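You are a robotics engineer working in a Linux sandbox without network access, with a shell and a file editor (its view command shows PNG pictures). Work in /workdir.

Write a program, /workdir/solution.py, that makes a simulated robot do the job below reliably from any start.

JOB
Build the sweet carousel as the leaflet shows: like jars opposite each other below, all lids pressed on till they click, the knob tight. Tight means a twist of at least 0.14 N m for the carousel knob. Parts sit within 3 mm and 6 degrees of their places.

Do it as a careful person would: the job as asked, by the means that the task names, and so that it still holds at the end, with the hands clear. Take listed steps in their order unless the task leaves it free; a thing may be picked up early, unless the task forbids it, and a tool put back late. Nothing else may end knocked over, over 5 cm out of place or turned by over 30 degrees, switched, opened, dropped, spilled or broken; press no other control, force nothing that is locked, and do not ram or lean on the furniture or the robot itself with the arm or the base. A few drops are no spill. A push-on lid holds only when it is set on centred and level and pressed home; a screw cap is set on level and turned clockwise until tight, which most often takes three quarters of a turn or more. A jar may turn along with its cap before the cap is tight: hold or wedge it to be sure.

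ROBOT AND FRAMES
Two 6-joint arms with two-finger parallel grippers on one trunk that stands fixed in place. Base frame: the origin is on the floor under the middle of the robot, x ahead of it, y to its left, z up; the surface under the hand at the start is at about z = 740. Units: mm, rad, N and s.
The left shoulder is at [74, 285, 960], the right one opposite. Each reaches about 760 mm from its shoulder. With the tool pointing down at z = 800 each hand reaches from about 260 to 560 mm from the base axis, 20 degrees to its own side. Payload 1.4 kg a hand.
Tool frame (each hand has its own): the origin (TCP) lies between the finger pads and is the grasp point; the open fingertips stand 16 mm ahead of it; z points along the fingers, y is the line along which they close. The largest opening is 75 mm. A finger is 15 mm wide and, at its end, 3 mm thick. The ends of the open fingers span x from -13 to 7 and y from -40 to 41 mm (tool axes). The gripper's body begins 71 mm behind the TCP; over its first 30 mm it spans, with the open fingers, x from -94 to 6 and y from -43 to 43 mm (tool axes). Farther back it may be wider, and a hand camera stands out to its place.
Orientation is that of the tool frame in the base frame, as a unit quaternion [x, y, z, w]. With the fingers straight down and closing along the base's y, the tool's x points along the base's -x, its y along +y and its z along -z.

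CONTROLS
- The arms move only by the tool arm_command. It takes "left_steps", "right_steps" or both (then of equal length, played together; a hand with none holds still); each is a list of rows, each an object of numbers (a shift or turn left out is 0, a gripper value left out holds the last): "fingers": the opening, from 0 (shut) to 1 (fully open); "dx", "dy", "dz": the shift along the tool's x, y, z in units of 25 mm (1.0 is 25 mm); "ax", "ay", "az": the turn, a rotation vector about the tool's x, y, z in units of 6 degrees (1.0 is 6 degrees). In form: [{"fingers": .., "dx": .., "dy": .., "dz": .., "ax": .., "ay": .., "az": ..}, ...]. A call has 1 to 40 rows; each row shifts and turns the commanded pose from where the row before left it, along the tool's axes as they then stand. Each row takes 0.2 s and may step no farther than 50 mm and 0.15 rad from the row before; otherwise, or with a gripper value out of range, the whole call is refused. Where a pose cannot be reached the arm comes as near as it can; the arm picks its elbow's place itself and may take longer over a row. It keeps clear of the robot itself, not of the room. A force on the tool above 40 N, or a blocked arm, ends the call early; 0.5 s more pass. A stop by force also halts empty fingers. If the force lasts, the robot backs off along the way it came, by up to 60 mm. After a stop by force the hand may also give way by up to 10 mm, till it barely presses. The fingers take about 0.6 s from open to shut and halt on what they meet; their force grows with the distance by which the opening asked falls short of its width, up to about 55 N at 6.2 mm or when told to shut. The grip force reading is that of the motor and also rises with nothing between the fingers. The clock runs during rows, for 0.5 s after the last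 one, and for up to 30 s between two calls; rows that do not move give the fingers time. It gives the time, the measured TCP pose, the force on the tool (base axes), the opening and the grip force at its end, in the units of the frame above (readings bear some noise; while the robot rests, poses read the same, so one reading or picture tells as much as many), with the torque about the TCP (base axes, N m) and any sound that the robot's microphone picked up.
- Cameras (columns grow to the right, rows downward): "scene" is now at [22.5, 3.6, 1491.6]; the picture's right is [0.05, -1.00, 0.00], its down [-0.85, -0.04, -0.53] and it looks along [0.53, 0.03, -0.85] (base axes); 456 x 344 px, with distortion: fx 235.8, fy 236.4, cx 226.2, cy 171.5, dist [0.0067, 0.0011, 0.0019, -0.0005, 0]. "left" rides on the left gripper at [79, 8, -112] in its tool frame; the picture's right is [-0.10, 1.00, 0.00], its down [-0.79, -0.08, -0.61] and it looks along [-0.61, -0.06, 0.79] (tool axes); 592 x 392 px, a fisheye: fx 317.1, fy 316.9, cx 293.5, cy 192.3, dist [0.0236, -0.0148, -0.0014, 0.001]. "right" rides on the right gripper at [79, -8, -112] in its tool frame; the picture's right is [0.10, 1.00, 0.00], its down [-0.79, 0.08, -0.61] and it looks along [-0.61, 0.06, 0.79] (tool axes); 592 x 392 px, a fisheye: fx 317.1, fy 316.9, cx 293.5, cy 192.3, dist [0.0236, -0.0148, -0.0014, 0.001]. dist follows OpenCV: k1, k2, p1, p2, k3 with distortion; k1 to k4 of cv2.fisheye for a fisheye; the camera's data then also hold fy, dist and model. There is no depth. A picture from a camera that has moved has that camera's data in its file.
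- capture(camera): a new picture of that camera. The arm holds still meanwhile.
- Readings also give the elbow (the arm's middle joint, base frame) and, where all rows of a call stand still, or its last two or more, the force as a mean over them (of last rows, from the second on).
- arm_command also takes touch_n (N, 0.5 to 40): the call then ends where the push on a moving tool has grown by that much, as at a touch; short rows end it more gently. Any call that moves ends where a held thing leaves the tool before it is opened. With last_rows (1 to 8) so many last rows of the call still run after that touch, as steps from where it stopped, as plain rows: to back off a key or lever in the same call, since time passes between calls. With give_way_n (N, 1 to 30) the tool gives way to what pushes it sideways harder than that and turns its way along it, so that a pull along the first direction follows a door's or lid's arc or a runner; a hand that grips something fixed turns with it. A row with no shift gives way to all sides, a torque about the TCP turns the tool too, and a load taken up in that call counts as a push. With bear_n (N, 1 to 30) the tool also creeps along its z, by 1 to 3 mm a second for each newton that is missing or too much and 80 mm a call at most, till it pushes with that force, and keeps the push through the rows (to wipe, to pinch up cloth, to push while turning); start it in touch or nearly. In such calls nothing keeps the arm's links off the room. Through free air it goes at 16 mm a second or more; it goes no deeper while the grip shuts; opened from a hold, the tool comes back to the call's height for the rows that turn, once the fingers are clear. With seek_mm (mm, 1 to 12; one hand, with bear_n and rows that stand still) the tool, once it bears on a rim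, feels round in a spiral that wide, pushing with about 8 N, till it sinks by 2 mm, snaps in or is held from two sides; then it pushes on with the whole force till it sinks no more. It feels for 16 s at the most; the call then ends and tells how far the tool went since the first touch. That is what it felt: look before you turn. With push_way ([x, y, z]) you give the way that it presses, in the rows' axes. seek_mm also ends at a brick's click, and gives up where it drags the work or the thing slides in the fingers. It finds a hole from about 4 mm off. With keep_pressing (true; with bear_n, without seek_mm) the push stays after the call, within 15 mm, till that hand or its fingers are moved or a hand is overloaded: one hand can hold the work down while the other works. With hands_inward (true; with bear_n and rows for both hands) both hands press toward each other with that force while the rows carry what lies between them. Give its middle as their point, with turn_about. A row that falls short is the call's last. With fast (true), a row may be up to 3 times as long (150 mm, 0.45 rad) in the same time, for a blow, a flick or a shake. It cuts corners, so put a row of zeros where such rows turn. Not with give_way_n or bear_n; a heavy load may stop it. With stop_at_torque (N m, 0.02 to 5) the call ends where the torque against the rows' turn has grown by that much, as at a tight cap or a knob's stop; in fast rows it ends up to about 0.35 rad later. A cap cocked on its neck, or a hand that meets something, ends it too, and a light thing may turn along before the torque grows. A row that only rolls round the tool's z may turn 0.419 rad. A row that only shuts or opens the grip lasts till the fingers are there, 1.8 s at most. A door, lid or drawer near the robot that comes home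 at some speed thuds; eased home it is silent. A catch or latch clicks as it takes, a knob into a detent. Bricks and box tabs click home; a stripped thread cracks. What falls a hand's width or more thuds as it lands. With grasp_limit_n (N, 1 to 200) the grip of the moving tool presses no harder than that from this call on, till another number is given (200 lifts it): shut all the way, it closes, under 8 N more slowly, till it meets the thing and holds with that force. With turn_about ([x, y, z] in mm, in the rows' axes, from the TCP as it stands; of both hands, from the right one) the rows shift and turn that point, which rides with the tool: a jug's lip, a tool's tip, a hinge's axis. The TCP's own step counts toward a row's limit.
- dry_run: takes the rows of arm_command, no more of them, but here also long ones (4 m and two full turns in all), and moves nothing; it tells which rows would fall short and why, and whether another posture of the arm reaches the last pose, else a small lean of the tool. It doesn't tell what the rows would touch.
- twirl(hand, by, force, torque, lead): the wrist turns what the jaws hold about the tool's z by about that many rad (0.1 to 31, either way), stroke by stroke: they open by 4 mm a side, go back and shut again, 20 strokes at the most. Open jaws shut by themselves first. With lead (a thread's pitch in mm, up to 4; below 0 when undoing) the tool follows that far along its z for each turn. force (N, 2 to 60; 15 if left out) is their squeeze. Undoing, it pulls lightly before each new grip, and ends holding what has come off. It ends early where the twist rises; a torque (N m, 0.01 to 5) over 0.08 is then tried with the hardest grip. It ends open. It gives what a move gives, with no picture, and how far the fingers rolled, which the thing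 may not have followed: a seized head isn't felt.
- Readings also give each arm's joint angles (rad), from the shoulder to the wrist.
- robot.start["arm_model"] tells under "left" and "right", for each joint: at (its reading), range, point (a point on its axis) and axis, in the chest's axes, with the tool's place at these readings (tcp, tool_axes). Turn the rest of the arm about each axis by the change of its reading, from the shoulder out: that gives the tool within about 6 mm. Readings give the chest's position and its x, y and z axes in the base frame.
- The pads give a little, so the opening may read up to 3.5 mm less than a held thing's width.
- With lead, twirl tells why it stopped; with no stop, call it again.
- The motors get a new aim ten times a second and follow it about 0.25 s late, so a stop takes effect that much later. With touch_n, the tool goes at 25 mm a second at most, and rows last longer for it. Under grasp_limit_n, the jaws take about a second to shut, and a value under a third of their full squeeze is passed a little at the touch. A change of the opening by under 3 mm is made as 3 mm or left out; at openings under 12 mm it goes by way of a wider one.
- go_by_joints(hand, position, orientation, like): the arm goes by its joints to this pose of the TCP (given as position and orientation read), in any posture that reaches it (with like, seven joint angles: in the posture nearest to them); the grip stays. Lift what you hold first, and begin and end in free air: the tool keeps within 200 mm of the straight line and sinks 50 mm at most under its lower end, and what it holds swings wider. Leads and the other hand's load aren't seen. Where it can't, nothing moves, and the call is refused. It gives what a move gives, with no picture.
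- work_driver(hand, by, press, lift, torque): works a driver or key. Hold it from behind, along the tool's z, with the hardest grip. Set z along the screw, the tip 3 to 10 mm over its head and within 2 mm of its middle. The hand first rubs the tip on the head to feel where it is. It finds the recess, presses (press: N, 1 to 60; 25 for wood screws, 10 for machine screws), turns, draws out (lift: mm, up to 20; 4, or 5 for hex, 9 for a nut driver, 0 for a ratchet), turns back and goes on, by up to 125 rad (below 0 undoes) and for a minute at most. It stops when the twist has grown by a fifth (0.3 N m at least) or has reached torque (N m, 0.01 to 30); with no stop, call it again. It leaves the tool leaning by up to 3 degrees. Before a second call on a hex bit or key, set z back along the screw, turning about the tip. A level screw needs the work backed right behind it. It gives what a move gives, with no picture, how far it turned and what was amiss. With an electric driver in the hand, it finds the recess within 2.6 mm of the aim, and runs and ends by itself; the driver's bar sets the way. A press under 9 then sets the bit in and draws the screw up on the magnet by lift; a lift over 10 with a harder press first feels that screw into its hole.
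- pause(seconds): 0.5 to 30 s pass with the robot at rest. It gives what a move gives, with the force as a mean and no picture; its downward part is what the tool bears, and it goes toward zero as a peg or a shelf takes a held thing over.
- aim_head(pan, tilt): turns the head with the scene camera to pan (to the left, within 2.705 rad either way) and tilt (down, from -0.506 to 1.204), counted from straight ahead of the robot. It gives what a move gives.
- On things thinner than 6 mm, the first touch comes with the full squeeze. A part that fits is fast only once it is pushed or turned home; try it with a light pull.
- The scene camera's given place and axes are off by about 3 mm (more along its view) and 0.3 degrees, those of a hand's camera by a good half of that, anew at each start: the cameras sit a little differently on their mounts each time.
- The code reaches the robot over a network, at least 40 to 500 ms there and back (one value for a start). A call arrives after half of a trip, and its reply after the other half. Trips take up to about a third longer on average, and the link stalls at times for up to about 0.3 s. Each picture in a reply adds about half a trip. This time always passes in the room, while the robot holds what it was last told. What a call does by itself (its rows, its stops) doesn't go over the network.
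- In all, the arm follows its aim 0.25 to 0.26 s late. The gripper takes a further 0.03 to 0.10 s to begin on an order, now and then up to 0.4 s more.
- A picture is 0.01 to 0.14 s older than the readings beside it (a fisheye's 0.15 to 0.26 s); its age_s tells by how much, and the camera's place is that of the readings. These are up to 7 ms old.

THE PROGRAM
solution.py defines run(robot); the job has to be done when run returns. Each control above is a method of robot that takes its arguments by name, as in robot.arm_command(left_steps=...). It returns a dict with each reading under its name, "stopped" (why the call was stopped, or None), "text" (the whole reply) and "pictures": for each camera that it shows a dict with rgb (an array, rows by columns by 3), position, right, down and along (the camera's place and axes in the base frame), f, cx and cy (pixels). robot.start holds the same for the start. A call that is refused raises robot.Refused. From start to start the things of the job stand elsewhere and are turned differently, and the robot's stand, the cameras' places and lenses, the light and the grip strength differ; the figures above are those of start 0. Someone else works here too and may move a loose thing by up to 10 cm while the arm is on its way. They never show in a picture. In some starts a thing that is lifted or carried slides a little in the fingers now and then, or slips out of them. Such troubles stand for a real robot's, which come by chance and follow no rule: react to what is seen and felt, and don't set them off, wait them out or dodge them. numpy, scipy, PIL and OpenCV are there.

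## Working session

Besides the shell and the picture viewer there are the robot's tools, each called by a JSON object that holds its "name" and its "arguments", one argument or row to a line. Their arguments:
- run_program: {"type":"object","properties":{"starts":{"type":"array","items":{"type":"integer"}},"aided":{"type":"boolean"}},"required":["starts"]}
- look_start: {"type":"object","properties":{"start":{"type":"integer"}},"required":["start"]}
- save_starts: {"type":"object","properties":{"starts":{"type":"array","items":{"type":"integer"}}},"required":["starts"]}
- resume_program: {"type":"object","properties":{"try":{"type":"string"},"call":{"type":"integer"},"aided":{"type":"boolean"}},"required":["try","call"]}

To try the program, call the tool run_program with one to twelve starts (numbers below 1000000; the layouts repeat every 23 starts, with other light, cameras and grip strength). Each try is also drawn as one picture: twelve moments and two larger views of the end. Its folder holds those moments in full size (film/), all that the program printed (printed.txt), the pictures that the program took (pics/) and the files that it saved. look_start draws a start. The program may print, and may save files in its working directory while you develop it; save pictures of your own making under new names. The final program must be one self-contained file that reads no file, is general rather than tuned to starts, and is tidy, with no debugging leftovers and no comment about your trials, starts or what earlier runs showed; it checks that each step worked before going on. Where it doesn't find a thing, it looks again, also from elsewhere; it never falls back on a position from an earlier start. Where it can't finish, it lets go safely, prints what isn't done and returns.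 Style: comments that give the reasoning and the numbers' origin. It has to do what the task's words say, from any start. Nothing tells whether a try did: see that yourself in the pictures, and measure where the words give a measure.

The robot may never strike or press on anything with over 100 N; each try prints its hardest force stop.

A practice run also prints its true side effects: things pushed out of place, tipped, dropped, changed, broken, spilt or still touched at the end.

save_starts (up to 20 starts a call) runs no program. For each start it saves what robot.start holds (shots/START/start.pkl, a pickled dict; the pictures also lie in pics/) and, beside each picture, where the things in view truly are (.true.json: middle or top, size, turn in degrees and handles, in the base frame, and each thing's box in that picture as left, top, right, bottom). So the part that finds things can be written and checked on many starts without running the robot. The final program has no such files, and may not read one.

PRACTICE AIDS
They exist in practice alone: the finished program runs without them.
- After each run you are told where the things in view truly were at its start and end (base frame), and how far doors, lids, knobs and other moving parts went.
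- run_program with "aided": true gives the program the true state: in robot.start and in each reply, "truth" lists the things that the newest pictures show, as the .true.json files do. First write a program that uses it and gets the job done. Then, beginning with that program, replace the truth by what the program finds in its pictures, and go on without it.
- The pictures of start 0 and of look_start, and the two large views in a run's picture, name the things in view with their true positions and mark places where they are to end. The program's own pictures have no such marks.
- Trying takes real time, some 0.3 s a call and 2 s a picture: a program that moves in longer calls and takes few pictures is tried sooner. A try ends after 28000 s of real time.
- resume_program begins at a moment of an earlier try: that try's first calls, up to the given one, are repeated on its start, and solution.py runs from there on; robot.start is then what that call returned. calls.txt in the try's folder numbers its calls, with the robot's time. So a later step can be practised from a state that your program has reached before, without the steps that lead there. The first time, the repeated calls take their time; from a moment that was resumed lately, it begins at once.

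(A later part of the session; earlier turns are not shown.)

```bash
cd /workdir && cat src/e_world.py src/f_plan.py
```

```text
# ---------------------------------------------------------------- the table, its parts and the cameras

# Parts that can't be mistaken come first, so that they rule out look-alikes: a lid for a washer, a label for the knob.
SEARCH_ORDER = ("large tier", "small tier", "foot", "blue lid", "white lid", "grape jar", "lemon jar", "mint jar",
                "washer", "knob", "sleeve")


class World:
    def __init__(self, robot):
        self.robot, self.belief = robot, Belief()
        self.arms = {hand: Arm(robot, self.belief, hand) for hand in SIDE}
        self.head = Node(self.belief, None, camera_frame(robot.start["pictures"]["scene"]), np.zeros(6))
        self.scene = Node(self.belief, self.head, np.eye(4), play(3, 5, .3, .3))
        self.parts = []
        self.area = np.zeros((1, 3))        # the sides of the parts' first hull, under which there surely is table
        self.ghosts = []                    # finds (kind, camera, pose) that another view did not bear out
        self.upset = False                  # whether anything has happened that may have toppled a part
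        self.backdrop = np.zeros((0, 6))    # blobs for what stands on the table behind the parts
        eye = self.head.pose()
        # The head starts out turned to the work.
        self.middle = eye[:3, 3] + eye[:3, 2] * (TABLE - eye[2, 3]) / eye[2, 2]

    def named(self, name):
        return [part for part in self.parts if part.name == name]

    def add(self, name):
        self.parts.append(Part(self.belief, name))
        return self.parts[-1]

    def shoot(self, camera):
        picture = self.robot.capture(camera=camera)["pictures"][camera]
        if camera == "scene":
            self.head.local = camera_frame(picture)
            return Shot(picture, self.scene)
        arm = self.arms[camera]
        # A picture is older than the place that comes with it, so it is of use only if the arm has stopped rocking.
        for _ in range(3):
            if np.linalg.norm(picture["position"] - apply(arm.read_pose, arm.mount[:3, 3])) > 2:
                arm.read(self.robot.pause(seconds=.5))
                picture = self.robot.capture(camera=camera)["pictures"][camera]
        # The picture's data give the tool's axes to more digits than the readings do.
        arm.set_joints(inverse(camera, frame(arm.read_pose[:3, 3], (camera_frame(picture) @ invert(arm.mount))[:3, :3])))
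        shot = Shot(picture, arm.camera)
        finger = np.array([(7, 0, 16), (7, 3, 16), (-9, 0, 16), (7, 23, -55), (7, 23, -70), (7, 0, -70), (-68, 0, -62)])
        shapes = [(1, (finger + [0, arm.opening / 2, 0]) * [1, side, 1]) for side in (1, -1)]
        shapes += [(2, [(7, y, z) for y in (-55, 0, 55) for z in (-60, -130)] + [(-68, y, -60) for y in (-40, 40)])]
        for mark, corners in shapes:
            hull = cv2.convexHull(shot.pixels(apply(invert(arm.camera.local), corners)).astype(np.int32))
            cv2.fillConvexPoly(shot.blocked, hull, mark)
        shot.blocked = cv2.dilate(shot.blocked, np.ones((11, 11), np.uint8))
        return shot

    def loose(self, part):
        """Whether it stands on the table with nothing on it, or only a lid that has clicked."""
        return part.parent is None and not any(other.parent is part and not other.clicked for other in self.parts)

    def seen(self, part):
        return part.sighting is not None and part.sighting.share > 0

    def missed(self, part):
        """Whether the newest picture should have shown the part, but did not."""
        return part.sighting is not None and part.sighting.share == 0

    def lose(self, part):
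        """The part isn't where it was believed to be; it will be looked for on the table."""
        for other in self.parts:
            if other.parent is part and not other.clicked:
                self.lose(other)
        part.reset(None, frame([*part.place()[:2], TABLE]), play(10))
        self.ghosts += [part.origin] if part.origin else []
        part.lost, part.fitted, part.seat, part.origin = True, False, None, None

    def outside(self, places):
        """About how far these places lie outside the area in which the parts were first found."""
        return (places[:, :2] @ self.area[:, :2].T + self.area[:, 2]).max(1)

    def outlines(self, shot, parts, edges=None):
        """The unhidden outline of each of these parts, or of other edges of theirs."""
        eye = shot.camera.pose()[:3, 3]
        poses = {part: part.pose() for part in self.parts if not part.lost}
        balls = np.vstack([np.vstack(arm.balls(arm.pose(), arm.opening)) + [0, 0, 0, 4]
                           for arm in self.arms.values() if arm.camera is not shot.camera])
        lines = {}
        for part in parts:
            T = poses[part]
            line = outline(edges or part.kind.edges, apply(invert(T), eye))
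            if part.parent:
                # Off the table, a white part may show against the still whiter leaflet.
                line.mix[(line.mix > 0).all(1)] = 0
            # Others are grown by a millimetre, as an edge right beside theirs is spoilt; the part itself is shrunk.
            near = [(other, pose, -1.5 if other is part else 1) for other, pose in poses.items()
                    if np.linalg.norm(np.cross(pose[:3, 3] - eye, unit(T[:3, 3] - eye))) < 330]
            clear = ~hidden(eye, apply(T, line.points), near, balls)
            lines[part] = Outline(*(column[clear] for column in line))
        return lines

    def look(self, camera):
        """Takes a picture and lets every part that shows in it correct the belief."""
        shot = self.shoot(camera)
        tipping = shot.camera.motion()[3:5]
        if np.trace(tipping @ self.belief.cov @ tipping.T) > DEG ** 2:
            # While the camera's own pose is vague, one wrong edge would mislead. A first pass trusts each part little.
            shot.accuracy = 12 * MODEL_ACCURACY
            self.match_all(shot)
            shot.accuracy = MODEL_ACCURACY
        self.match_all(shot)
        for part in self.parts:
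            if self.loose(part) and not part.lost:
                # A miss counts where at least 30 px of outline should have shown.
                doubted = self.missed(part) and part.sighting.length > 30 and shot.overlooks(part.place())
                part.credit = min(3, part.credit + self.seen(part) - doubted)
                part.origin = part.origin if part.credit < 2 else None
                if doubted and part.credit <= 0:
                    self.lose(part)
        self.search(shot)
        for part in self.parts:
            if part.kind.glass and part.lies() and self.seen(part) and camera != "scene":
                self.tell_ends(shot, part)
        return shot

    def tell_ends(self, shot, jar):
        """A lying jar's label looks the same either way round. The glass tells at which end the neck is."""
        swap = frame([0, 0, 2 * jar.kind.patch[1]], turn(0, np.pi))
        for sign in (1, -1):
            line = self.outlines(shot, [jar], jar.kind.glass)[jar]
            uv, normal, length, _ = shot.trace(jar.pose(), line)
            shows = shot.shows(uv)
            if shows.any():
                jar.way_round += sign * length[shows] @ shot.edge_strength(uv[shows], normal[shows], line.mix[shows])
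            jar.local = jar.local @ swap
        if jar.way_round < 0:
            jar.hang(None, jar.local @ swap, adjoint(swap), np.zeros(6))
            jar.way_round *= -1

    def match_all(self, shot):
        for part in self.parts:
            part.sighting = None
        ahead = [part for part in self.parts if not part.lost and apply(invert(shot.camera.pose()), part.place())[2] > -60]
        # What a tier carries can't be looked for till it is known how the tier is turned.
        for tier in [part for part in ahead if part.spin_unknown()]:
            self.match_anew(shot, tier)
        lines = self.outlines(shot, [part for part in ahead if part.sighting is None
                                     and not any(host.spin_unknown() for host in part.chain())])

        def clearness(part):
            uv, _, length, _ = shot.trace(part.pose(), lines[part])
            return (length * shot.shows(uv) * lines[part].mix.any(1)).sum() / (1 + len(part.kind.pockets))

        # The clearest go first: each match narrows the search for the next.
        for part in sorted((part for part in lines if len(lines[part].points) >= 10), key=clearness, reverse=True):
            self.match(shot, part, lines[part])

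    def doubts(self, part):
        """Ever wider covariances for how a part may have moved unnoticed."""
        if isinstance(part.parent, Arm):
            # A held part can shift and swivel between the pads, but only within their plane.
            modes = adjoint(invert(part.local) @ frame([0, 0, 8]))[:, [0, 2, 4]] * [2.5, 2.5, 4 * DEG]
            return [size * modes @ modes.T for size in (0, 1, 9)]
        return [np.diag(part.table_play(across) ** 2) for across in ((0, 7) if self.loose(part) else (0,))]

    def match(self, shot, part, line):
        mapping = part.motion_against(shot.camera)
        doubts = self.doubts(part)
        for i, doubt in enumerate(doubts):
            seen = fit_outline(shot, part.pose(), line, mapping @ self.belief.cov @ mapping.T + doubt,
                               held=part.parent is shot.camera.parent)
            if seen is None:
                return
            # A part that has moved must match better to be believed. The surprise is a chi-square of few degrees.
            if seen.share > (.62 if i else .45) and seen.surprise < (25 if i + 1 == len(doubts) else 14):
                self.belief.cov[part.states, part.states] += doubt
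                self.belief.learn(mapping, seen.information, seen.pull)
                part.sighting = seen
                return
            part.sighting = seen._replace(share=0)

    def match_anew(self, shot, part):
        """Matches a part of which it isn't known how it is turned: a tier first by its rim alone."""
        line = self.outlines(shot, [part])[part]
        if part.kind.pockets:
            self.match(shot, part, Outline(*(column[line.edge < 3] for column in line)))
            if self.missed(part) or not self.find_spin(shot, part):
                return
            line = self.outlines(shot, [part])[part]
        self.match(shot, part, line)

    def find_spin(self, shot, tier):
        """Fits a tier's pockets and what stands in them at turns 12 degrees apart, to half a pocket's spacing either
        way. True if one turn suits clearly better than the others."""
        mapping = tier.motion_against(shot.camera)
        family = [part for part in self.parts if tier in part.chain()]
        half, tries = np.pi / len(tier.kind.pockets), []
        for angle in np.linspace(-half, half, int(half / (6 * DEG)) + 1):
            cov = mapping @ self.belief.cov @ mapping.T
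            cov[5], cov[:, 5] = 0, 0
            cov[5, 5] = (2.5 * DEG) ** 2
            with tier.turned(angle):
                pieces = []
                for part, line in self.outlines(shot, family).items():
                    line = moved(line, invert(tier.pose()) @ part.pose())
                    pieces.append([column[(line.edge > 2) | (part is not tier)] for column in line])
                seen = fit_outline(shot, tier.pose(), Outline(*map(np.concatenate, zip(*pieces))), cov)
            # Short outlines match by chance, so 30 px are counted against each.
            tries.append((seen.share * seen.length / (seen.length + 30), angle + seen.step[5]) if seen else (0, angle))
        share, angle = max(tries)
        clear = share > np.median([share for share, _ in tries]) + .15
        if clear:
            tier.spin_by(angle, 2)
        return clear

    def jostle(self, part, spun=4):
        """After a touch, this part and those that bear it may sit anywhere within their play."""
        *seated, base = part.chain()
        for part in seated:
            part.settle(play(0, spun=spun * bool(part.kind.pockets)))
        self.belief.loosen(base, play(.5))

    def centred(self, part, seat):
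        """A held part has gone into its seat, so it stands within a millimetre of the seat's middle."""
        self.belief.loosen(part, play(2))
        self.belief.learn(part.motion_against(seat.host)[:2], np.eye(2), apply(invert(part.pose()), seat.place())[:2])

    def table_colour(self, shot, middle):
        """The median colour of the table top around a place; the parts cover too little of it to matter."""
        uv = shot.project(grid(middle, 180, 12))
        uv = uv[shot.shows(uv)]
        return np.median(shot.sample(shot.image, uv), 0) if len(uv) > 30 else None

    def search(self, shot):
        """Looks in this picture for parts that were never found, or that are not where they were."""
        for name in SEARCH_ORDER:
            strays = [part for part in self.named(name) if self.loose(part) and (part.lost or self.missed(part))]
            unknown = KINDS[name].count - len(self.named(name))
            if not strays and not unknown:
                continue
            # Someone else moves a thing by 100 mm at the most; a lost one may be anywhere among the others.
            anywhere = unknown or any(part.lost for part in strays)
            middle = self.middle if anywhere else np.r_[np.mean([part.place()[:2] for part in strays], 0), TABLE]
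            places = grid(middle, 750 if anywhere else 125 + max(apart(part.place(), middle) for part in strays), 3)
            reach = np.min([apart(places, shoulder(hand)) for hand in SIDE], 0)
            likely = (reach < 800) & (reach > 120) & shot.overlooks(places) & (self.outside(places) < (999 if unknown else 130))
            colour = self.table_colour(shot, middle)
            if colour is None or not likely.any():
                continue
            found = self.discover(shot, KINDS[name], places[likely], colour, strays)
            # What falls over comes to rest within a few hands' widths.
            likely &= np.any([apart(places, part.place()) < 280 for part in strays], 0)
            if self.upset and KINDS[name].toppled and likely.any():
                found += self.discover(shot, KINDS[name], places[likely], colour, strays, toppled=True)
            taken = []
            for _, T in sorted(found, key=lambda entry: -entry[0]):
                place = T[:3, 3]
                if any(apart(place, at) < 45 and abs(T[2, 2] - up) > .5 for at, up in taken) or any(
                        name == other and camera is shot.camera and abs(T - pose)[:3, 2:].dot([20, 1]).max() < 15
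                        for other, camera, pose in self.ghosts):
                    continue
                nearest = min(strays, key=lambda part: apart(part.place(), place), default=None)
                if nearest and (apart(nearest.place(), place) < 125 or not unknown and nearest.lost):
                    strays.remove(nearest)
                elif unknown:
< truncated lines 263-274 >
...parts if not part.lost and part not in strays]
        found = []
        for score, place, T in candidates(shot, kind, places, colour, toppled):
            patch = apply(T, [kind.patch[0] * (not toppled), 0, kind.patch[1]])
            if hidden(eye, eye + (1 if toppled else 2) * (patch - eye)[None], known, np.zeros((0, 4)))[0] or any(
                    pose[2, 3] < TABLE + 20 and apart(pose[:3, 3], place) < part.kind.solids[0][0] + kind.solids[0][0] - 6
                    for part, pose, _ in known):
                continue
            # A thing that stands on the table has table around it, unlike a drawing on the leaflet.
            uv = shot.project(place + (kind.solids[0][0] + 16 + 20 * toppled) * ray(np.arange(24) * 15 * DEG))
            around = tinted(shot.sample(shot.image, uv) / colour, (0, 360, 0, .5, 1.6)).mean()
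            line = outline(kind.edges, apply(invert(T), eye))
            used = (toppled | (line.edge < 3)) & ~hidden(eye, apply(T, line.points), known, np.zeros((0, 4)))
            doubt = first_doubt(kind, T) * [1, 1, 1, 1, 1, 0] + (not toppled) * play(0, .5)
            seen = fit_outline(shot, T, Outline(*(column[used] for column in line)), np.diag(doubt ** 2))
            if seen and seen.share > .6 and around > .4:
                # A lying part has more ways to fit by chance, which is counted against it.
                found.append((score + seen.share + around / 2 - .1 * toppled, T @ nudge(seen.step * (toppled | (np.arange(6) < 2)))))
        return found


def first_doubt(kind, T):
    """How far off a part may be from the pose in which the search has come upon it."""
    if tilt(T) > 45 * DEG:
        return np.array([kind.toppled[1] / 10, 3, 3, 6 * DEG, kind.toppled[1] / 2 * DEG, 0])
    return play(3, spun=20 * bool(kind.pockets))


def grid(middle, radius, step):
    """Places on the table within a circle."""
    steps = np.arange(-radius, radius, step)
    places = np.stack(np.meshgrid(steps + middle[0], steps + middle[1], [TABLE]), -1).reshape(-1, 3)
    return places[apart(places, middle) < radius]


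# ---------------------------------------------------------------- planning

CLUTTER_TOP = TABLE + 75        # the tallest loose part, the sleeve
STRETCH = 72 * DEG              # as a lean, it stands for the hold that reaches farthest
TABLE_BLOB = blob((0, 0, 0), 1e4, TABLE)
# The robot's plate as a row of discs with two small ones for its corners, the arms' bases and the head's mast.
ROBOT_BLOBS = np.array([blob((PLATE[0] - 108, y, 0), 110, PLATE[2]) for y in np.linspace(108 - PLATE[1], PLATE[1] - 108, 13)]
                       + [blob((PLATE[0] - 18, side * (PLATE[1] - 18), 0), 24, PLATE[2]) for side in (1, -1)]
                       + [blob(shoulder(hand) + [0, y, -100], 58, 45) for hand in SIDE for y in (-45, 45)]
                       + [blob(shoulder(hand), 66, 45) for hand in SIDE] + [blob((-20, 0, 1200), 50, 400)])
# The room that each tier takes up with its jars: radius, bottom and top above the table.
LADEN_TIERS = {"large tier": (98, 43, 122), "small tier": (82, 148, 215)}


def part_blobs(part, T):
    blobs, slant = [], np.sin(tilt(T))
    for radius, bottom, top in part.kind.solids:
        # A tipped cylinder is cut into slices that, seen from above, are no longer than its radius.
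        n = 1 + int((top - bottom) * slant / radius)
        half = (top - bottom) / n / 2
        blobs += [blob(apply(T, [0, 0, bottom + (2 * i + 1) * half]), radius, half * abs(T[2, 2]) + radius * slant) for i in range(n)]
    return blobs


def as_blobs(balls):
    return np.c_[balls[:, :3], np.zeros((len(balls), 2)), balls[:, 3]]


def fingertip_pose(point, heading, lean):
    R = attitude(heading, lean)
    return frame(point - R @ FINGERTIP, R)


def grasp_pose(place, kind, heading, lean):
    """The tool pose that holds a part standing at this place."""
    radius, usual, highest = kind.grip
    # The camera's middle is 156 mm from the fingertips, and level with them at a lean of 60 degrees. As it sinks,
    # the grip moves up to keep it 25 mm above the table, or at least 20.5.
    stretched, lean = lean == STRETCH, min(lean, 60 * DEG - np.arcsin(max((TABLE + 20.5 - place[2] - highest) / 156, -1)))
    # The pad lies ahead of the fingertips' corner by half a fingertip when the tool points down, and evenly about it
    # at 45 degrees. Where no more lean is to be had, the last bit of reach comes from pinching short of the middle.
    ahead = -radius / 3 if stretched else 7.5 * (lean / (45 * DEG) - 1)
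    height = np.clip(TABLE + 25 - 156 * np.sin(60 * DEG - lean) - place[2], usual, highest)
    # Tipped backward, the other corner of the 15 mm wide fingertips is the lowest.
    height += 15 * np.sin(max(-lean, 0))
    return fingertip_pose(place + height * UP + ahead * ray(heading), heading, lean)


def usual_hold(kind, lean):
    """A part's pose in the tool after it was taken from the table with this lean."""
    return invert(grasp_pose(TABLE * UP, kind, 0.0, lean)) @ frame(TABLE * UP)


def side_hold(kind, lean):
    """The pose in the tool of a part taken while it lies. lean: that of the hand when the part is upright again.
    The middle of the pads is on its axis, as near its top as it can be gripped."""
    R = attitude(0, lean)
    return invert(frame((kind.grip[2] + 2) * UP - R @ [-1, 0, 10], R))


def resting(kind, hold, tip):
    """A stand-in for a hold, which is upright when the part is tipped away from the wrist by this angle."""
    return hold @ frame(R=turn(2, heading_of(invert(hold)))) @ invert(tipped(kind, tip))


def tool_for(hold, place, heading):
    """The tool pose, at this heading, that stands a part with this pose in the tool upright at a place."""
    R = level(frame(R=attitude(heading, 0)) @ hold)[:3, :3] @ hold[:3, :3].T
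    R = turn(2, heading - heading_of(R)) @ R
    return frame(place - R @ hold[:3, 3], R)


def heading_of(T):
    return bearing(T[:3, 1]) - np.pi / 2


def open_width(kind, spare=11):
    return min(FULL_OPENING, 2 * (kind.grip[0] + spare))


def hover_height(kind):
    """How far above its hold the hand waits: fingertips over the part's top, and far enough for an even descent."""
    return max(25, kind.solids[-1][2] - kind.grip[1] + 8)


def hovering(kind, T):
    """Where the hand waits to take a part at T. With the steep lean that far parts need, it also stands up to 8 mm
    back, so that the elbow has a clear way to move as the hand comes down, and its friction a known side."""
    return shifted(T, hover_height(kind) * UP - np.interp(np.pi - tilt(T), (45 * DEG, 55 * DEG), (0, 8)) * ray(heading_of(T)))


class Planner:
    """Answers where an arm has room, for the things as they are believed to stand when it is made, or as they will
    stand by the time that the leaflet calls for the kind named until."""

    def __init__(self, world, arm, until="washer"):
        self.arm = arm
        other = next(a for a in world.arms.values() if a is not arm)
        built = list(KINDS)[1:list(KINDS).index(until)]
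        # A lid that has clicked is one piece with its jar.
        entries = [(part.parent if part.clicked else part, b) for part in world.parts
                   if part.chain()[-1].parent is not arm and not (part.name in built and world.loose(part))
                   for b in part_blobs(part, part.pose())]
        entries += [(None, blob(foot.place() + (bottom + top) / 2 * UP, radius, (top - bottom) / 2))
                    for name, (radius, bottom, top) in LADEN_TIERS.items() if name in built for foot in world.named("foot")]
        entries += [("table", TABLE_BLOB)] + [(None, b) for b in (*ROBOT_BLOBS, *world.backdrop)]
        self.owners, self.blobs = [owner for owner, _ in entries], np.array([b for _, b in entries])
        self.other_arm = as_blobs(np.vstack(other.balls(other.pose(), other.opening)))[::2]

    def but(self, spared):
        return self.blobs[[not any(owner is s for s in spared) for owner in self.owners]]

    def blobs_at(self, T, opening):
        """The fingers, and the rest of the hand and forearm. The upper arm starts on the robot, so it is left out."""
        fingers, rest = self.arm.balls(T, opening)
        return as_blobs(fingers), as_blobs(rest[:-4])

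    def room(self, T, opening, gone=(), touched=(), cargo=None):
        """The least gap of the arm with its tool at T. Parts that are gone do not count; those that are touched
        count for the arm but not for its fingers. cargo is a held part with its pose in the tool."""
        fingers, rest = self.blobs_at(T, opening)
        least = min(gaps(fingers, self.but((*gone, *touched))).min(), gaps(rest, self.but(gone)).min())
        if gaps(rest, ROBOT_BLOBS).min() < 70:
            # The robot refuses poses in which, by its own readings, the hand comes within about 12 mm of it.
            as_read = self.blobs_at(forward(self.arm.hand, self.arm.joints_for(T))[0], opening)
            least = min(least, gaps(np.vstack(as_read), ROBOT_BLOBS).min() - 12)
        if cargo:
            least = min(least, gaps(np.array(part_blobs(cargo[0], T @ cargo[1])), self.but(gone)).min())
        return least

    def strain(self, poses, opening, **spared):
        """A cost for standing at all of these poses: it grows as gaps and joint ranges run out; inf if they do."""
        joints = min(self.arm.room_in_joints(T) for T in poses)
        if joints < .05:
            return np.inf
        room = min(self.room(T, opening, **spared) for T in poses)
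        # Reaching far across the robot's front takes the arm close by the other one.
        across = max(0, SIDE[self.arm.hand] * bearing(poses[0][:3, 3] - shoulder(self.arm.hand)) - 50 * DEG)
        shaky = max(self.arm.shakiness(T) for T in poses)
        return np.inf if room < 2 else .05 / joints + (8 / min(room, 25)) ** 2 + (across / (12 * DEG)) ** 2 + shaky

    def best_heading(self, place, poses_at, opening, aside=0.0, **spared):
        """The least strain and its heading. The arm likes to work in its own plane, unless it is to turn aside."""
        own = bearing(place - shoulder(self.arm.hand)) + aside
        best = np.inf, own
        for off in np.outer([0, 7, 14, 22, 31, 41, 52, 65, 80, 100], [DEG, -DEG]).ravel()[1:]:
            if .6 * off ** 2 < best[0]:
                best = min(best, (.6 * off ** 2 + self.strain(poses_at(own + off), opening, **spared), own + off))
        return best

    def pick(self, part, lean, place=None, gone=()):
        """The least strain of taking a part (from another place, if given) with this lean, and the heading for it."""
        gone, place = (gone, part.place()) if place is None else ((part,), place)

        def poses(heading):
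            T = grasp_pose(place, part.kind, heading, lean)
            return [T, hovering(part.kind, T)]
        # Nothing else may stand where the fingers pass as they shut.
        strain, heading = self.best_heading(place, poses, (open_width(part.kind), 0), touched=(part, "table"), gone=gone)
        return strain + 2 * (lean == STRETCH), heading

    def setting(self, part, hold, seat):
        """The least strain of setting a part into a seat, the heading for it, and the height from which the part
        must slide down by itself: on the spindle, the gripper's body stops the hand early."""
        place, top, options = seat.place(), max(seat.catches, default=0), []
        # On the table it does no harm if the camera touches first and the part is let go a few millimetres up.
        hold, spare = resting(part.kind, hold, seat.tip), 0 if seat.host else 5
        # A slide of up to 80 mm makes no sound, and it starts 20 mm or more below the last catch.
        for slide in range(0, int(np.clip(min(seat.catches, default=0) - 20, 0, 80)) + 1, 10):
            strain, heading = self.best_heading(
                place, lambda heading: [tool_for(hold, place + height * UP, heading) for height in (top + 22, slide + spare)],
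                open_width(part.kind, 7), seat.aside, gone=(part,), touched=(seat.host or "table",))
            options.append((strain + slide / 30, heading, slide))
            if strain < .5:
                break
        return cheapest(options)

    def route(self, goal, opening):
        """Tool poses that lead to the goal with the most room, up to 30 mm, by the shortest of a few detours."""
        arm, start = self.arm, self.arm.pose()
        cargo = arm.held and (arm.held, arm.held.local)
        hub = shoulder(arm.hand)

        def room(T):
            others = gaps(as_blobs(np.vstack(arm.balls(T, opening)))[::3], self.other_arm).min() - 20
            return min(self.room(T, opening, cargo=cargo), others)

        def via(T, radius, height):
            out = min(radius, apart(T[:3, 3], hub)) * ray(bearing(T[:3, 3] - hub))
            return frame([*(hub + out)[:2], max(height, T[2, 3])], T[:3, :3])

        def unwound(T):
            return frame(T[:3, 3], attitude(bearing(T[:3, 3] - hub), 35 * DEG))

        def astray(T):
            return shifted(T, dice.normal(100 * UP - 50 * ray(heading_of(T)), 60))

        def length(stops):
            return sum(np.linalg.norm(a[:3, 3] - b[:3, 3]) for a, b in zip(stops, stops[1:]))

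        ways, dice = [[start, goal]], np.random.default_rng(0)
        for radius, height in itertools.product((900, 420, 340, 270), (0, 900, 960, 1010, 1060)):
            a, b = via(start, radius, height), via(goal, radius, height)
            ways += [[start, a, goal], [start, b, goal], [start, a, b, goal]]
        ways.sort(key=length)
        # Between two far-turned holds of the wrist, the short way round may lead through its stops.
        ways += [[start, unwound(via(start, 340, height)), unwound(via(goal, 340, height)), goal] for height in (930, 1010)]
        # Where the carousel blocks all plain detours, random ones find a way round it.
        plain = len(ways)
        for _ in range(150):
            a, b = astray(start), astray(goal)
            ways += [[start, via(b, 340, 1010), b, goal], [start, a, via(a, 340, 1010), goal], [start, a, b, goal]]
        # Near either end the path need only be as free as that end is, and gain room as it leaves it.
        ends = [(T[:3, 3], np.array([room(T) - 2, arm.room_in_joints(T) - .02])) for T in (start, goal)]
        best = -22, None
        for i, stops in enumerate(ways):
            poses, spare = arm.swing(stops, 32), np.inf
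            for T in poses[::-4] + poses:
                gap, joints = np.min([(30, 0), *(free + np.linalg.norm(T[:3, 3] - end) / [7, 400] for end, free in ends)], 0)
                spare = min(spare, room(T) - gap) if arm.room_in_joints(T) >= joints else -np.inf
                if spare <= best[0]:
                    break
            else:
                best = spare, poses
            if best[0] >= (0 if i < plain else -5):
                break
        if best[1] is None:
            raise Trouble(f"the {arm.hand} arm has no free way")
        return best[1]
```

```bash
cd /workdir && cat src/g_hands.py
```

```text
# ---------------------------------------------------------------- looking about, taking and setting down

class Hands:
    """The basic skills. One arm works at a time while the other waits at its own side."""

    def __init__(self, robot):
        self.robot, self.world = robot, World(robot)
        self.arms = list(self.world.arms.values())

    def planner(self, arm, *until):
        return Planner(self.world, arm, *until)

    # -- moving about

    def rest_pose(self, arm):
        """Folded and swung outward, where the arm hides nothing from the head."""
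        side, ahead = -SIDE[arm.hand], bearing(self.world.middle)
        angle = side * (1.15 + max(side * ahead, 0))
        return frame(shoulder(arm.hand) + 240 * ray(angle) + 45 * UP, attitude(angle, 0))

    def park(self, arm):
        if arm.short_of(self.rest_pose(arm)) > 40:
            arm.follow(self.planner(arm).route(self.rest_pose(arm), arm.opening))

    def travel(self, arm, goal, opening=None):
        for other in self.arms:
            if other is not arm:
                self.park(other)
        for tolerance in (8, 8, 12):
            arm.follow(self.planner(arm).route(goal, max(arm.opening, opening or 0)), opening)
            if arm.short_of(goal) < tolerance:
                return
        raise Trouble(f"the {arm.hand} arm doesn't get where it is sent")

    def unfold(self):
        """Before anything is known, each hand draws back above the spindle's height, and only then swings aside."""
        for arm in self.arms:
            start, rest = arm.pose(), self.rest_pose(arm)
            angle = bearing(start[:3, 3] - shoulder(arm.hand))
            back = frame(shoulder(arm.hand) + 240 * ray(angle) + 45 * UP, start[:3, :3])
            arm.follow(arm.swing([start, back, rest], 35))

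    def withdraw(self, arm, *touched):
        """Draws the open fingers back and up, clear of what they were at."""
        start, planner = arm.pose(), self.planner(arm)
        ways = [up * UP - back * ray(heading_of(start)) for back, up in ((45, 45), (20, 50), (60, 20), (0, 50), (50, 0))]
        strains = [planner.strain([shifted(start, u * way) for u in (.5, 1)], arm.opening, touched=touched) for way in ways]
        arm.move(shifted(start, ways[np.argmin(strains + .3 * np.arange(len(ways)))]), step=20)

    # -- finding

    def peek(self, arm, place, distance=300, slope=45 * DEG, aside=0.0):
        """Looks at a place with a hand's camera, from about this far and this steeply, if the arm can."""
        planner, own = self.planner(arm), bearing(place - shoulder(arm.hand))
        options = []
        for off, more, further in itertools.product(np.arange(-60, 61, 20) * DEG, np.array([0, -12, 12, -24]) * DEG, (0, 50, 100)):
            # The middle of the free view lies 22 degrees ahead of the tool's z.
            R = attitude(own + aside + off, max(68 * DEG - slope - more, 0))
            eye = place - (distance + further) * (np.cos(slope + more) * ray(own + aside + off) - np.sin(slope + more) * UP)
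            options.append((abs(off) + 2 * abs(more) + further / 150, frame(eye - R @ arm.mount[:3, 3], R)))
        poses = (T for _, T in sorted(options, key=lambda option: option[0])
                 if T[2, 3] > CLUTTER_TOP + 40 and arm.room_in_joints(T) > .1 and planner.room(T, FULL_OPENING) > 35)
        for T in itertools.islice(poses, 3):
            with suppress(Trouble):
                self.travel(arm, T, FULL_OPENING)
                return self.world.look(arm.hand)

    def nearest_arms(self, place):
        return sorted(self.arms, key=lambda arm: apart(place, shoulder(arm.hand)))

    def peek_at(self, part, aside):
        return self.peek(self.nearest_arms(part.place())[0], part.place(), 260, 55 * DEG, aside)

    def views(self):
        """Looks at the table from one side after another, pausing after each."""
        world = self.world
        yield world.look("scene")
        for aside, part in itertools.product((0, .7), world.parts):
            if part.lost:
                yield self.peek_at(part, aside)
        for arm in self.arms:
            self.park(arm)
        yield world.look("scene")
        for arm in self.arms:
            own = bearing(world.middle - shoulder(arm.hand))
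            for off, radius in ((0, 600), (.6, 550), (1.2, 400), (0, 330), (-.6, 500)):
                yield self.peek(arm, np.r_[(shoulder(arm.hand) + radius * ray(own - SIDE[arm.hand] * off))[:2], TABLE], 330, 55 * DEG)
            self.park(arm)
        pan, down = self.robot.start["head pan, tilt"]
        for aside in (.6, -.6):
            self.robot.aim_head(pan=pan + aside, tilt=down)
            world.look("scene")
            yield self.robot.aim_head(pan=pan, tilt=down)

    def absent(self, names):
        """Those of these kinds of which a part is missing, or has shown in just one picture."""
        return [name for name in names if KINDS[name].count > sum(
            not part.lost and not part.origin for part in self.world.named(name))]

    def find(self, names):
        """Looks about till all parts of these kinds are known."""
        world, views = self.world, self.views()
        while self.absent(names):
            if next(views, self) is self:
                world.ghosts.clear()
                world.upset = True
                raise Trouble("can't find the " + ", ".join(self.absent(names)))
            # A find that no closer look bears out would keep the real part from being looked for.
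            for part in [part for part in world.parts if part.name in names]:
                for aside in (0, .7):
                    if part.origin:
                        self.peek_at(part, aside)
                if part.origin:
                    world.lose(part)

    def survey(self):
        """Finds the parts. Seeing them through its own camera from two sides also calibrates each arm."""
        world = self.world
        self.unfold()
        world.look("scene")
        for arm in self.arms:
            places = sorted((part.place() for part in world.parts), key=lambda place: apart(place, shoulder(arm.hand)))
            self.peek(arm, np.mean(places[:8] or [world.middle], 0), 330, 60 * DEG, .3)
            self.peek(arm, world.middle + 40 * UP, 330, 38 * DEG)
        try:
            self.find(KINDS)
        except Trouble as trouble:
            print(f"Starting although it {trouble}.")
        world.area = ConvexHull([*grid(world.middle, 60, 30)[:, :2], *(part.place()[:2] for part in world.parts if not part.lost)]).equations

    # -- taking

    def reach(self, arm, part, grasp):
        """Brings the open fingers round a part; grasp() gives the tool's pose for where the part is believed to be.
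        False if it turns out to stand elsewhere, so that a new plan is needed."""
        world, kind, planner, planned = self.world, part.kind, self.planner(arm), part.place()
        opening, T = open_width(kind), grasp()
        # The first look is from above all the clutter, since things may have been moved meanwhile.
        rise = max(CLUTTER_TOP + 15 - TABLE - kind.grip[1] * (not part.lies()), hover_height(kind) + 20)
        back = rise * T[:3, 2] * [1, 1, 0] / T[2, 2] - 15 * ray(heading_of(T))
        views = [shifted(T, rise * UP + share * back) for share in (1, .6, .3, 0)]
        views = [T for T in views if not part.seat and arm.room_in_joints(T) > .05 and planner.room(T, opening) > 15]
        for view in views[:1] + [None]:
            self.travel(arm, hovering(kind, grasp()) if view is None else view, opening)
            world.look(arm.hand)
            if not world.seen(part) and part.seat:
                self.confirm(arm, part)
                self.travel(arm, hovering(kind, grasp()), opening)
            elif world.missed(part) or view is None and self.spread(part, arm) > 2:
                world.lose(part)
            if part.lost or apart(part.place(), planned) > 12 or self.planner(arm).room(grasp(), opening, touched=(part, "table")) < 1:
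                return False
        allowance = np.zeros(3)
        for _ in range(5):
            arm.move(shifted(grasp(), allowance), free=False)
            miss = (grasp() - arm.pose())[:3, 3]
            if np.linalg.norm(miss) < 4.5 and arm.lowest(arm.pose(), opening) < part.place()[2] + kind.solids[-1][2] - 3:
                return True
            # Far out, the joints' friction alone makes the hand miss by some millimetres, partly alike each time.
            # A hand that is too high goes on down, which leaves the friction on the side where it was.
            high = miss[2] < -np.hypot(*miss[:2])
            allowance += (.9 if high else .6) * miss
            if np.linalg.norm(allowance) > 20 or np.hypot(*miss[:2]) > 12:
                break
            if not high:
                arm.move(hovering(kind, grasp()))
        self.back_off(arm, part, f"the hand stopped short of the {part.name}")

    def back_off(self, arm, part, why):
        arm.grip(open_width(part.kind))
        self.withdraw(arm, part)
        self.world.belief.loosen(part, play(2, 2, 2) if part.seat else part.table_play(8))
        raise Trouble(why)

    def pinch(self, arm, part, force):
        arm.grip(0, grasp_limit_n=force)
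        # The pads give by up to 3.5 mm.
        if not -5 < arm.opening - 2 * part.kind.grip[0] < 2.5:
            self.back_off(arm, part, f"the fingers closed to {arm.opening:.0f} mm on the {part.name}")

    def take(self, arm, part, grasp, force=35):
        """Picks a part up, unless it turns out to stand elsewhere. 35 N hold all but a tier with a wide margin."""
        if not self.reach(arm, part, grasp):
            return False
        self.pinch(arm, part, force)
        # The fingers bring the part to their middle and square it to their faces.
        T, tool = part.pose(), arm.pose()
        across = tool[:3, 1] @ T[:3, :3]
        skew = np.cross(across, UP)
        held = T @ nudge(np.r_[0, 0, 0, skew * across[2]])
        held[:3, 3] -= tool[:3, 1] * (tool[:3, 1] @ (apply(held, [0, 0, part.kind.grip[1] + 4]) - tool[:3, 3]))
        kept = np.eye(6)
        kept[:3, :3] -= np.outer(across, across)
        kept[3:, 3:] -= np.outer(skew, skew)
        part.hang(arm, held, kept, play(.3, .3, .5))
        arm.held = part
        self.lift(arm)
        return True

    def lift(self, arm):
        """From a seat a part must come straight up. From the table it leaves up and back, or, if it lies partly
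        under the robot's plate, toward where it gains room."""
        part, start, planner = arm.held, arm.pose(), self.planner(arm)

        def room(way):
            mid, end = (planner.room(shifted(start, u * way), arm.opening, cargo=(part, part.local)) for u in (.5, 1))
            return min(mid + 5, end, 5) if arm.room_in_joints(shifted(start, way)) > 0 else -99

        rise = hover_height(part.kind) * UP
        asides = [-15 * ray(heading_of(start))] + [far * ray(angle * DEG) for far in (30, 60) for angle in range(0, 360, 45)]
        way = rise if part.seat else max((rise + 15 * UP + aside for aside in asides), key=room)
        arm.move(shifted(start, way), step=15, free=not part.seat)

    def still_holds(self, arm):
        arm.grip(0)
        return arm.opening > 10

    # -- setting down

    def spread(self, part, host):
        """How well a part's place is known across its host's axis: the standard deviation in the worse direction."""
        mapping = part.motion_against(host)[:2]
        return np.sqrt(np.linalg.eigvalsh(mapping @ self.world.belief.cov @ mapping.T).max())

    def inspect(self, arm, seat, spread):
        """Looks at the held part over its seat. The hand's camera judges distance poorly, so the head helps out."""
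        world, part = self.world, arm.held
        hosts = seat.host.chain() if seat.host else []
        stack = [other for other in world.parts if hosts and hosts[-1] in other.chain()]
        part_seen, stack_seen = False, not hosts
        for camera in (arm.hand, "scene"):
            world.look(camera)
            part_seen, stack_seen = part_seen or world.seen(part), stack_seen or any(map(world.seen, stack))
            if seat.tier() and world.missed(seat.host):
                world.jostle(seat.host, spun=15)
            elif part_seen and stack_seen and (not hosts or self.spread(part, seat.host) < spread):
                return
        if not stack_seen:
            world.belief.loosen(hosts[-1], play(35))
            raise Trouble("the carousel isn't where it was")
        if not part_seen:
            raise Trouble(f"the {part.name} doesn't show in the hand")

    def lower(self, arm, seat):
        """Brings the held part over a seat and lowers it in as far as the hand can go."""
        part, top = arm.held, max(seat.catches, default=0)

        def plan():
            strain, heading, slide = self.planner(arm).setting(part, part.local, seat)
            if strain == np.inf:
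                raise Trouble(f"the {part.name} can't be set down as it is held")
            return heading, slide

        def at(height, aside=0):
            return tool_for(resting(part.kind, part.local, seat.tip), seat.place() + height * UP + aside, heading)

        heading, slide = plan()
        self.travel(arm, at(top + 30))
        self.inspect(arm, seat, 3)
        heading, slide = plan()
        arm.move(at(top + 7))
        if seat.catches:
            self.inspect(arm, seat, .6)
            # The joints' friction swallows small corrections, so each is made with a fresh run-up.
            for _ in range(3):
                if apart(part.place(), seat.place()) > .8:
                    arm.move(at(top + 28))
                    arm.move(at(top + 7))
        try:
            for catch in seat.catches:
                # The soft arm presses with about 2 N if the part catches. Circling then lets it find the way in,
                # mostly nearer and farther, which the hand's camera judges worst.
                arm.move(at(catch - 9), free=False)
                for farther in (-2, -5.5, 2, 5.5, None):
                    if (part.place() - seat.place())[2] < catch - min(5, .62 * catch):
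                        break
                    if farther is None:
                        raise Trouble(f"the {part.name} catches on its way down")
                    arm.follow([at(catch - 2, farther * ray(heading) + 3 * np.sin(np.pi * u) ** .5 * ray(4 * np.pi * u))
                                for u in np.arange(1, 13) / 12.01], free=False, push=1.5)
                self.world.centred(part, seat)
            if min(seat.catches, default=9) > slide + 8:
                arm.move(at(slide - 3), free=False)
        except Trouble:
            if self.still_holds(arm):
                arm.move(at(top + 30), free=False)
            raise

    def let_go(self, arm, seat):
        """Opens the fingers and draws them away. Till a picture shows it, the part is only roughly in its seat."""
        part = arm.held
        if seat.host:
            self.world.jostle(seat.host)
        part.seat, arm.held = seat, None
        part.settle(play(1.2, 2.2, 2.5, 10 * bool(part.kind.pockets)) * (seat.play > 0))
        arm.grip(open_width(part.kind, 7))
        self.withdraw(arm, part, seat.host or "table")
        if not seat.host:
            part.seat, part.credit = None, 1
        if abs(seat.tip) > 40 * DEG:
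            self.world.upset = True
            self.world.lose(part)

    def confirm(self, arm, part):
        """Looks whether a part on the carousel sits in its seat, from other sides too before it says no."""
        if part.clicked:
            # A lid that has clicked is one piece with its jar, which is what may be out of place.
            part.fitted, part = True, part.parent
        world, seat, ever_seen = self.world, part.seat, False
        middle = seat.place() + part.kind.solids[-1][2] / 2 * UP
        for view in ("here", .5, "scene", -.5):
            if view in ("here", "scene"):
                world.look(arm.hand if view == "here" else view)
            else:
                self.peek(arm, middle, 220, 35 * DEG, view)
            ever_seen |= world.seen(part)
            # The job allows 3 mm and 6 degrees; a loaded tier leans by up to 4 degrees on the spindle.
            off = part.local[:3, 3] - seat.spot
            part.fitted = (world.seen(part) and np.hypot(*off[:2]) < 2.4 and abs(off[2]) < 2.2
                           and tilt(part.local) < (5.5 if part.kind.pockets else 4) * DEG)
            if part.fitted:
                part.settle(play(0, spun=10 if part.spin_unknown() else 2))
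                return
            if not world.seen(part):
                world.jostle(part, spun=15)
                world.belief.loosen(part, play(3, 4, 5))
        if not ever_seen:
            self.world.lose(part)
        raise Trouble(f"the {part.name} doesn't sit in its place")

    def free_spot(self, arm, part, hold, tip=0.0, taker=None, lean=None, shunned=()):
        """A seat on the table, clear of the shunned blobs, where the arm can set a part down, and the taker, if any,
        can get it with this lean when its turn comes. None if there is none."""
        arms = [arm, taker or arm]
        now, later = self.planner(arm), self.planner(arms[1], part.name)
        places = grid(self.world.middle, 700, 25)
        places = places[self.world.outside(places) <= 0]
        columns = np.array([blob(place, part.kind.solids[0][0] + 40 * abs(np.sin(tip)), 100) for place in places])
        room = gaps(columns, np.vstack([now.but((part, "table")), later.but((part, "table")), *shunned])).min(1)
        # An arm is most at ease about 450 mm from its shoulder.
        unease = np.max([abs(apart(places, shoulder(a.hand)) - 450) for a in arms], 0) - 4 * np.minimum(room, 45)
        # A part is laid down across the arm's plane: the wrist then has the range to stand it up from either end.
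        lays = abs(tip) > 40 * DEG
        options = [(np.inf, None)]
        for aside in np.array([90, -90] if lays else [0] if taker else [0, 80, -80]) * DEG:
            reachable = (i for i in np.argsort(unease) if room[i] > 12 and arm.room_in_joints(tool_for(
                resting(part.kind, hold, tip), places[i] + 30 * UP, bearing(places[i] - shoulder(arm.hand)) + aside)) > .1)
            for i in itertools.islice(reachable, 0, 60, 2):
                seat = Seat(None, places[i], (), play(1 + 15 * abs(np.sin(tip)), spun=2), tip, aside)
                strain = now.setting(part, hold, seat)[0] + 10 / room[i] + aside ** 2 + lays * apart(places[i], shoulder(arm.hand)) / 100
                options.append((strain + (later.pick(part, lean, places[i])[0] if taker else 0), seat))
        return cheapest(options)[1]

    def empty_hands(self):
        """After a mishap: puts what is still held on the table, upright if the hold allows, and notes what has
        slipped away."""
        for arm in self.arms:
            part = arm.held
            if part and self.still_holds(arm):
                seats = (self.free_spot(arm, part, part.local, tip * DEG) for tip in (0, 12, -12, 25, -25, 90, -90))
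                seat = next(filter(None, seats), None)
                if seat is None:
                    raise Trouble(f"there is no free spot for the {part.name}")
                self.lower(arm, seat)
                self.let_go(arm, seat)
            elif part:
                self.world.lose(part)
                arm.held, self.world.upset = None, True
```

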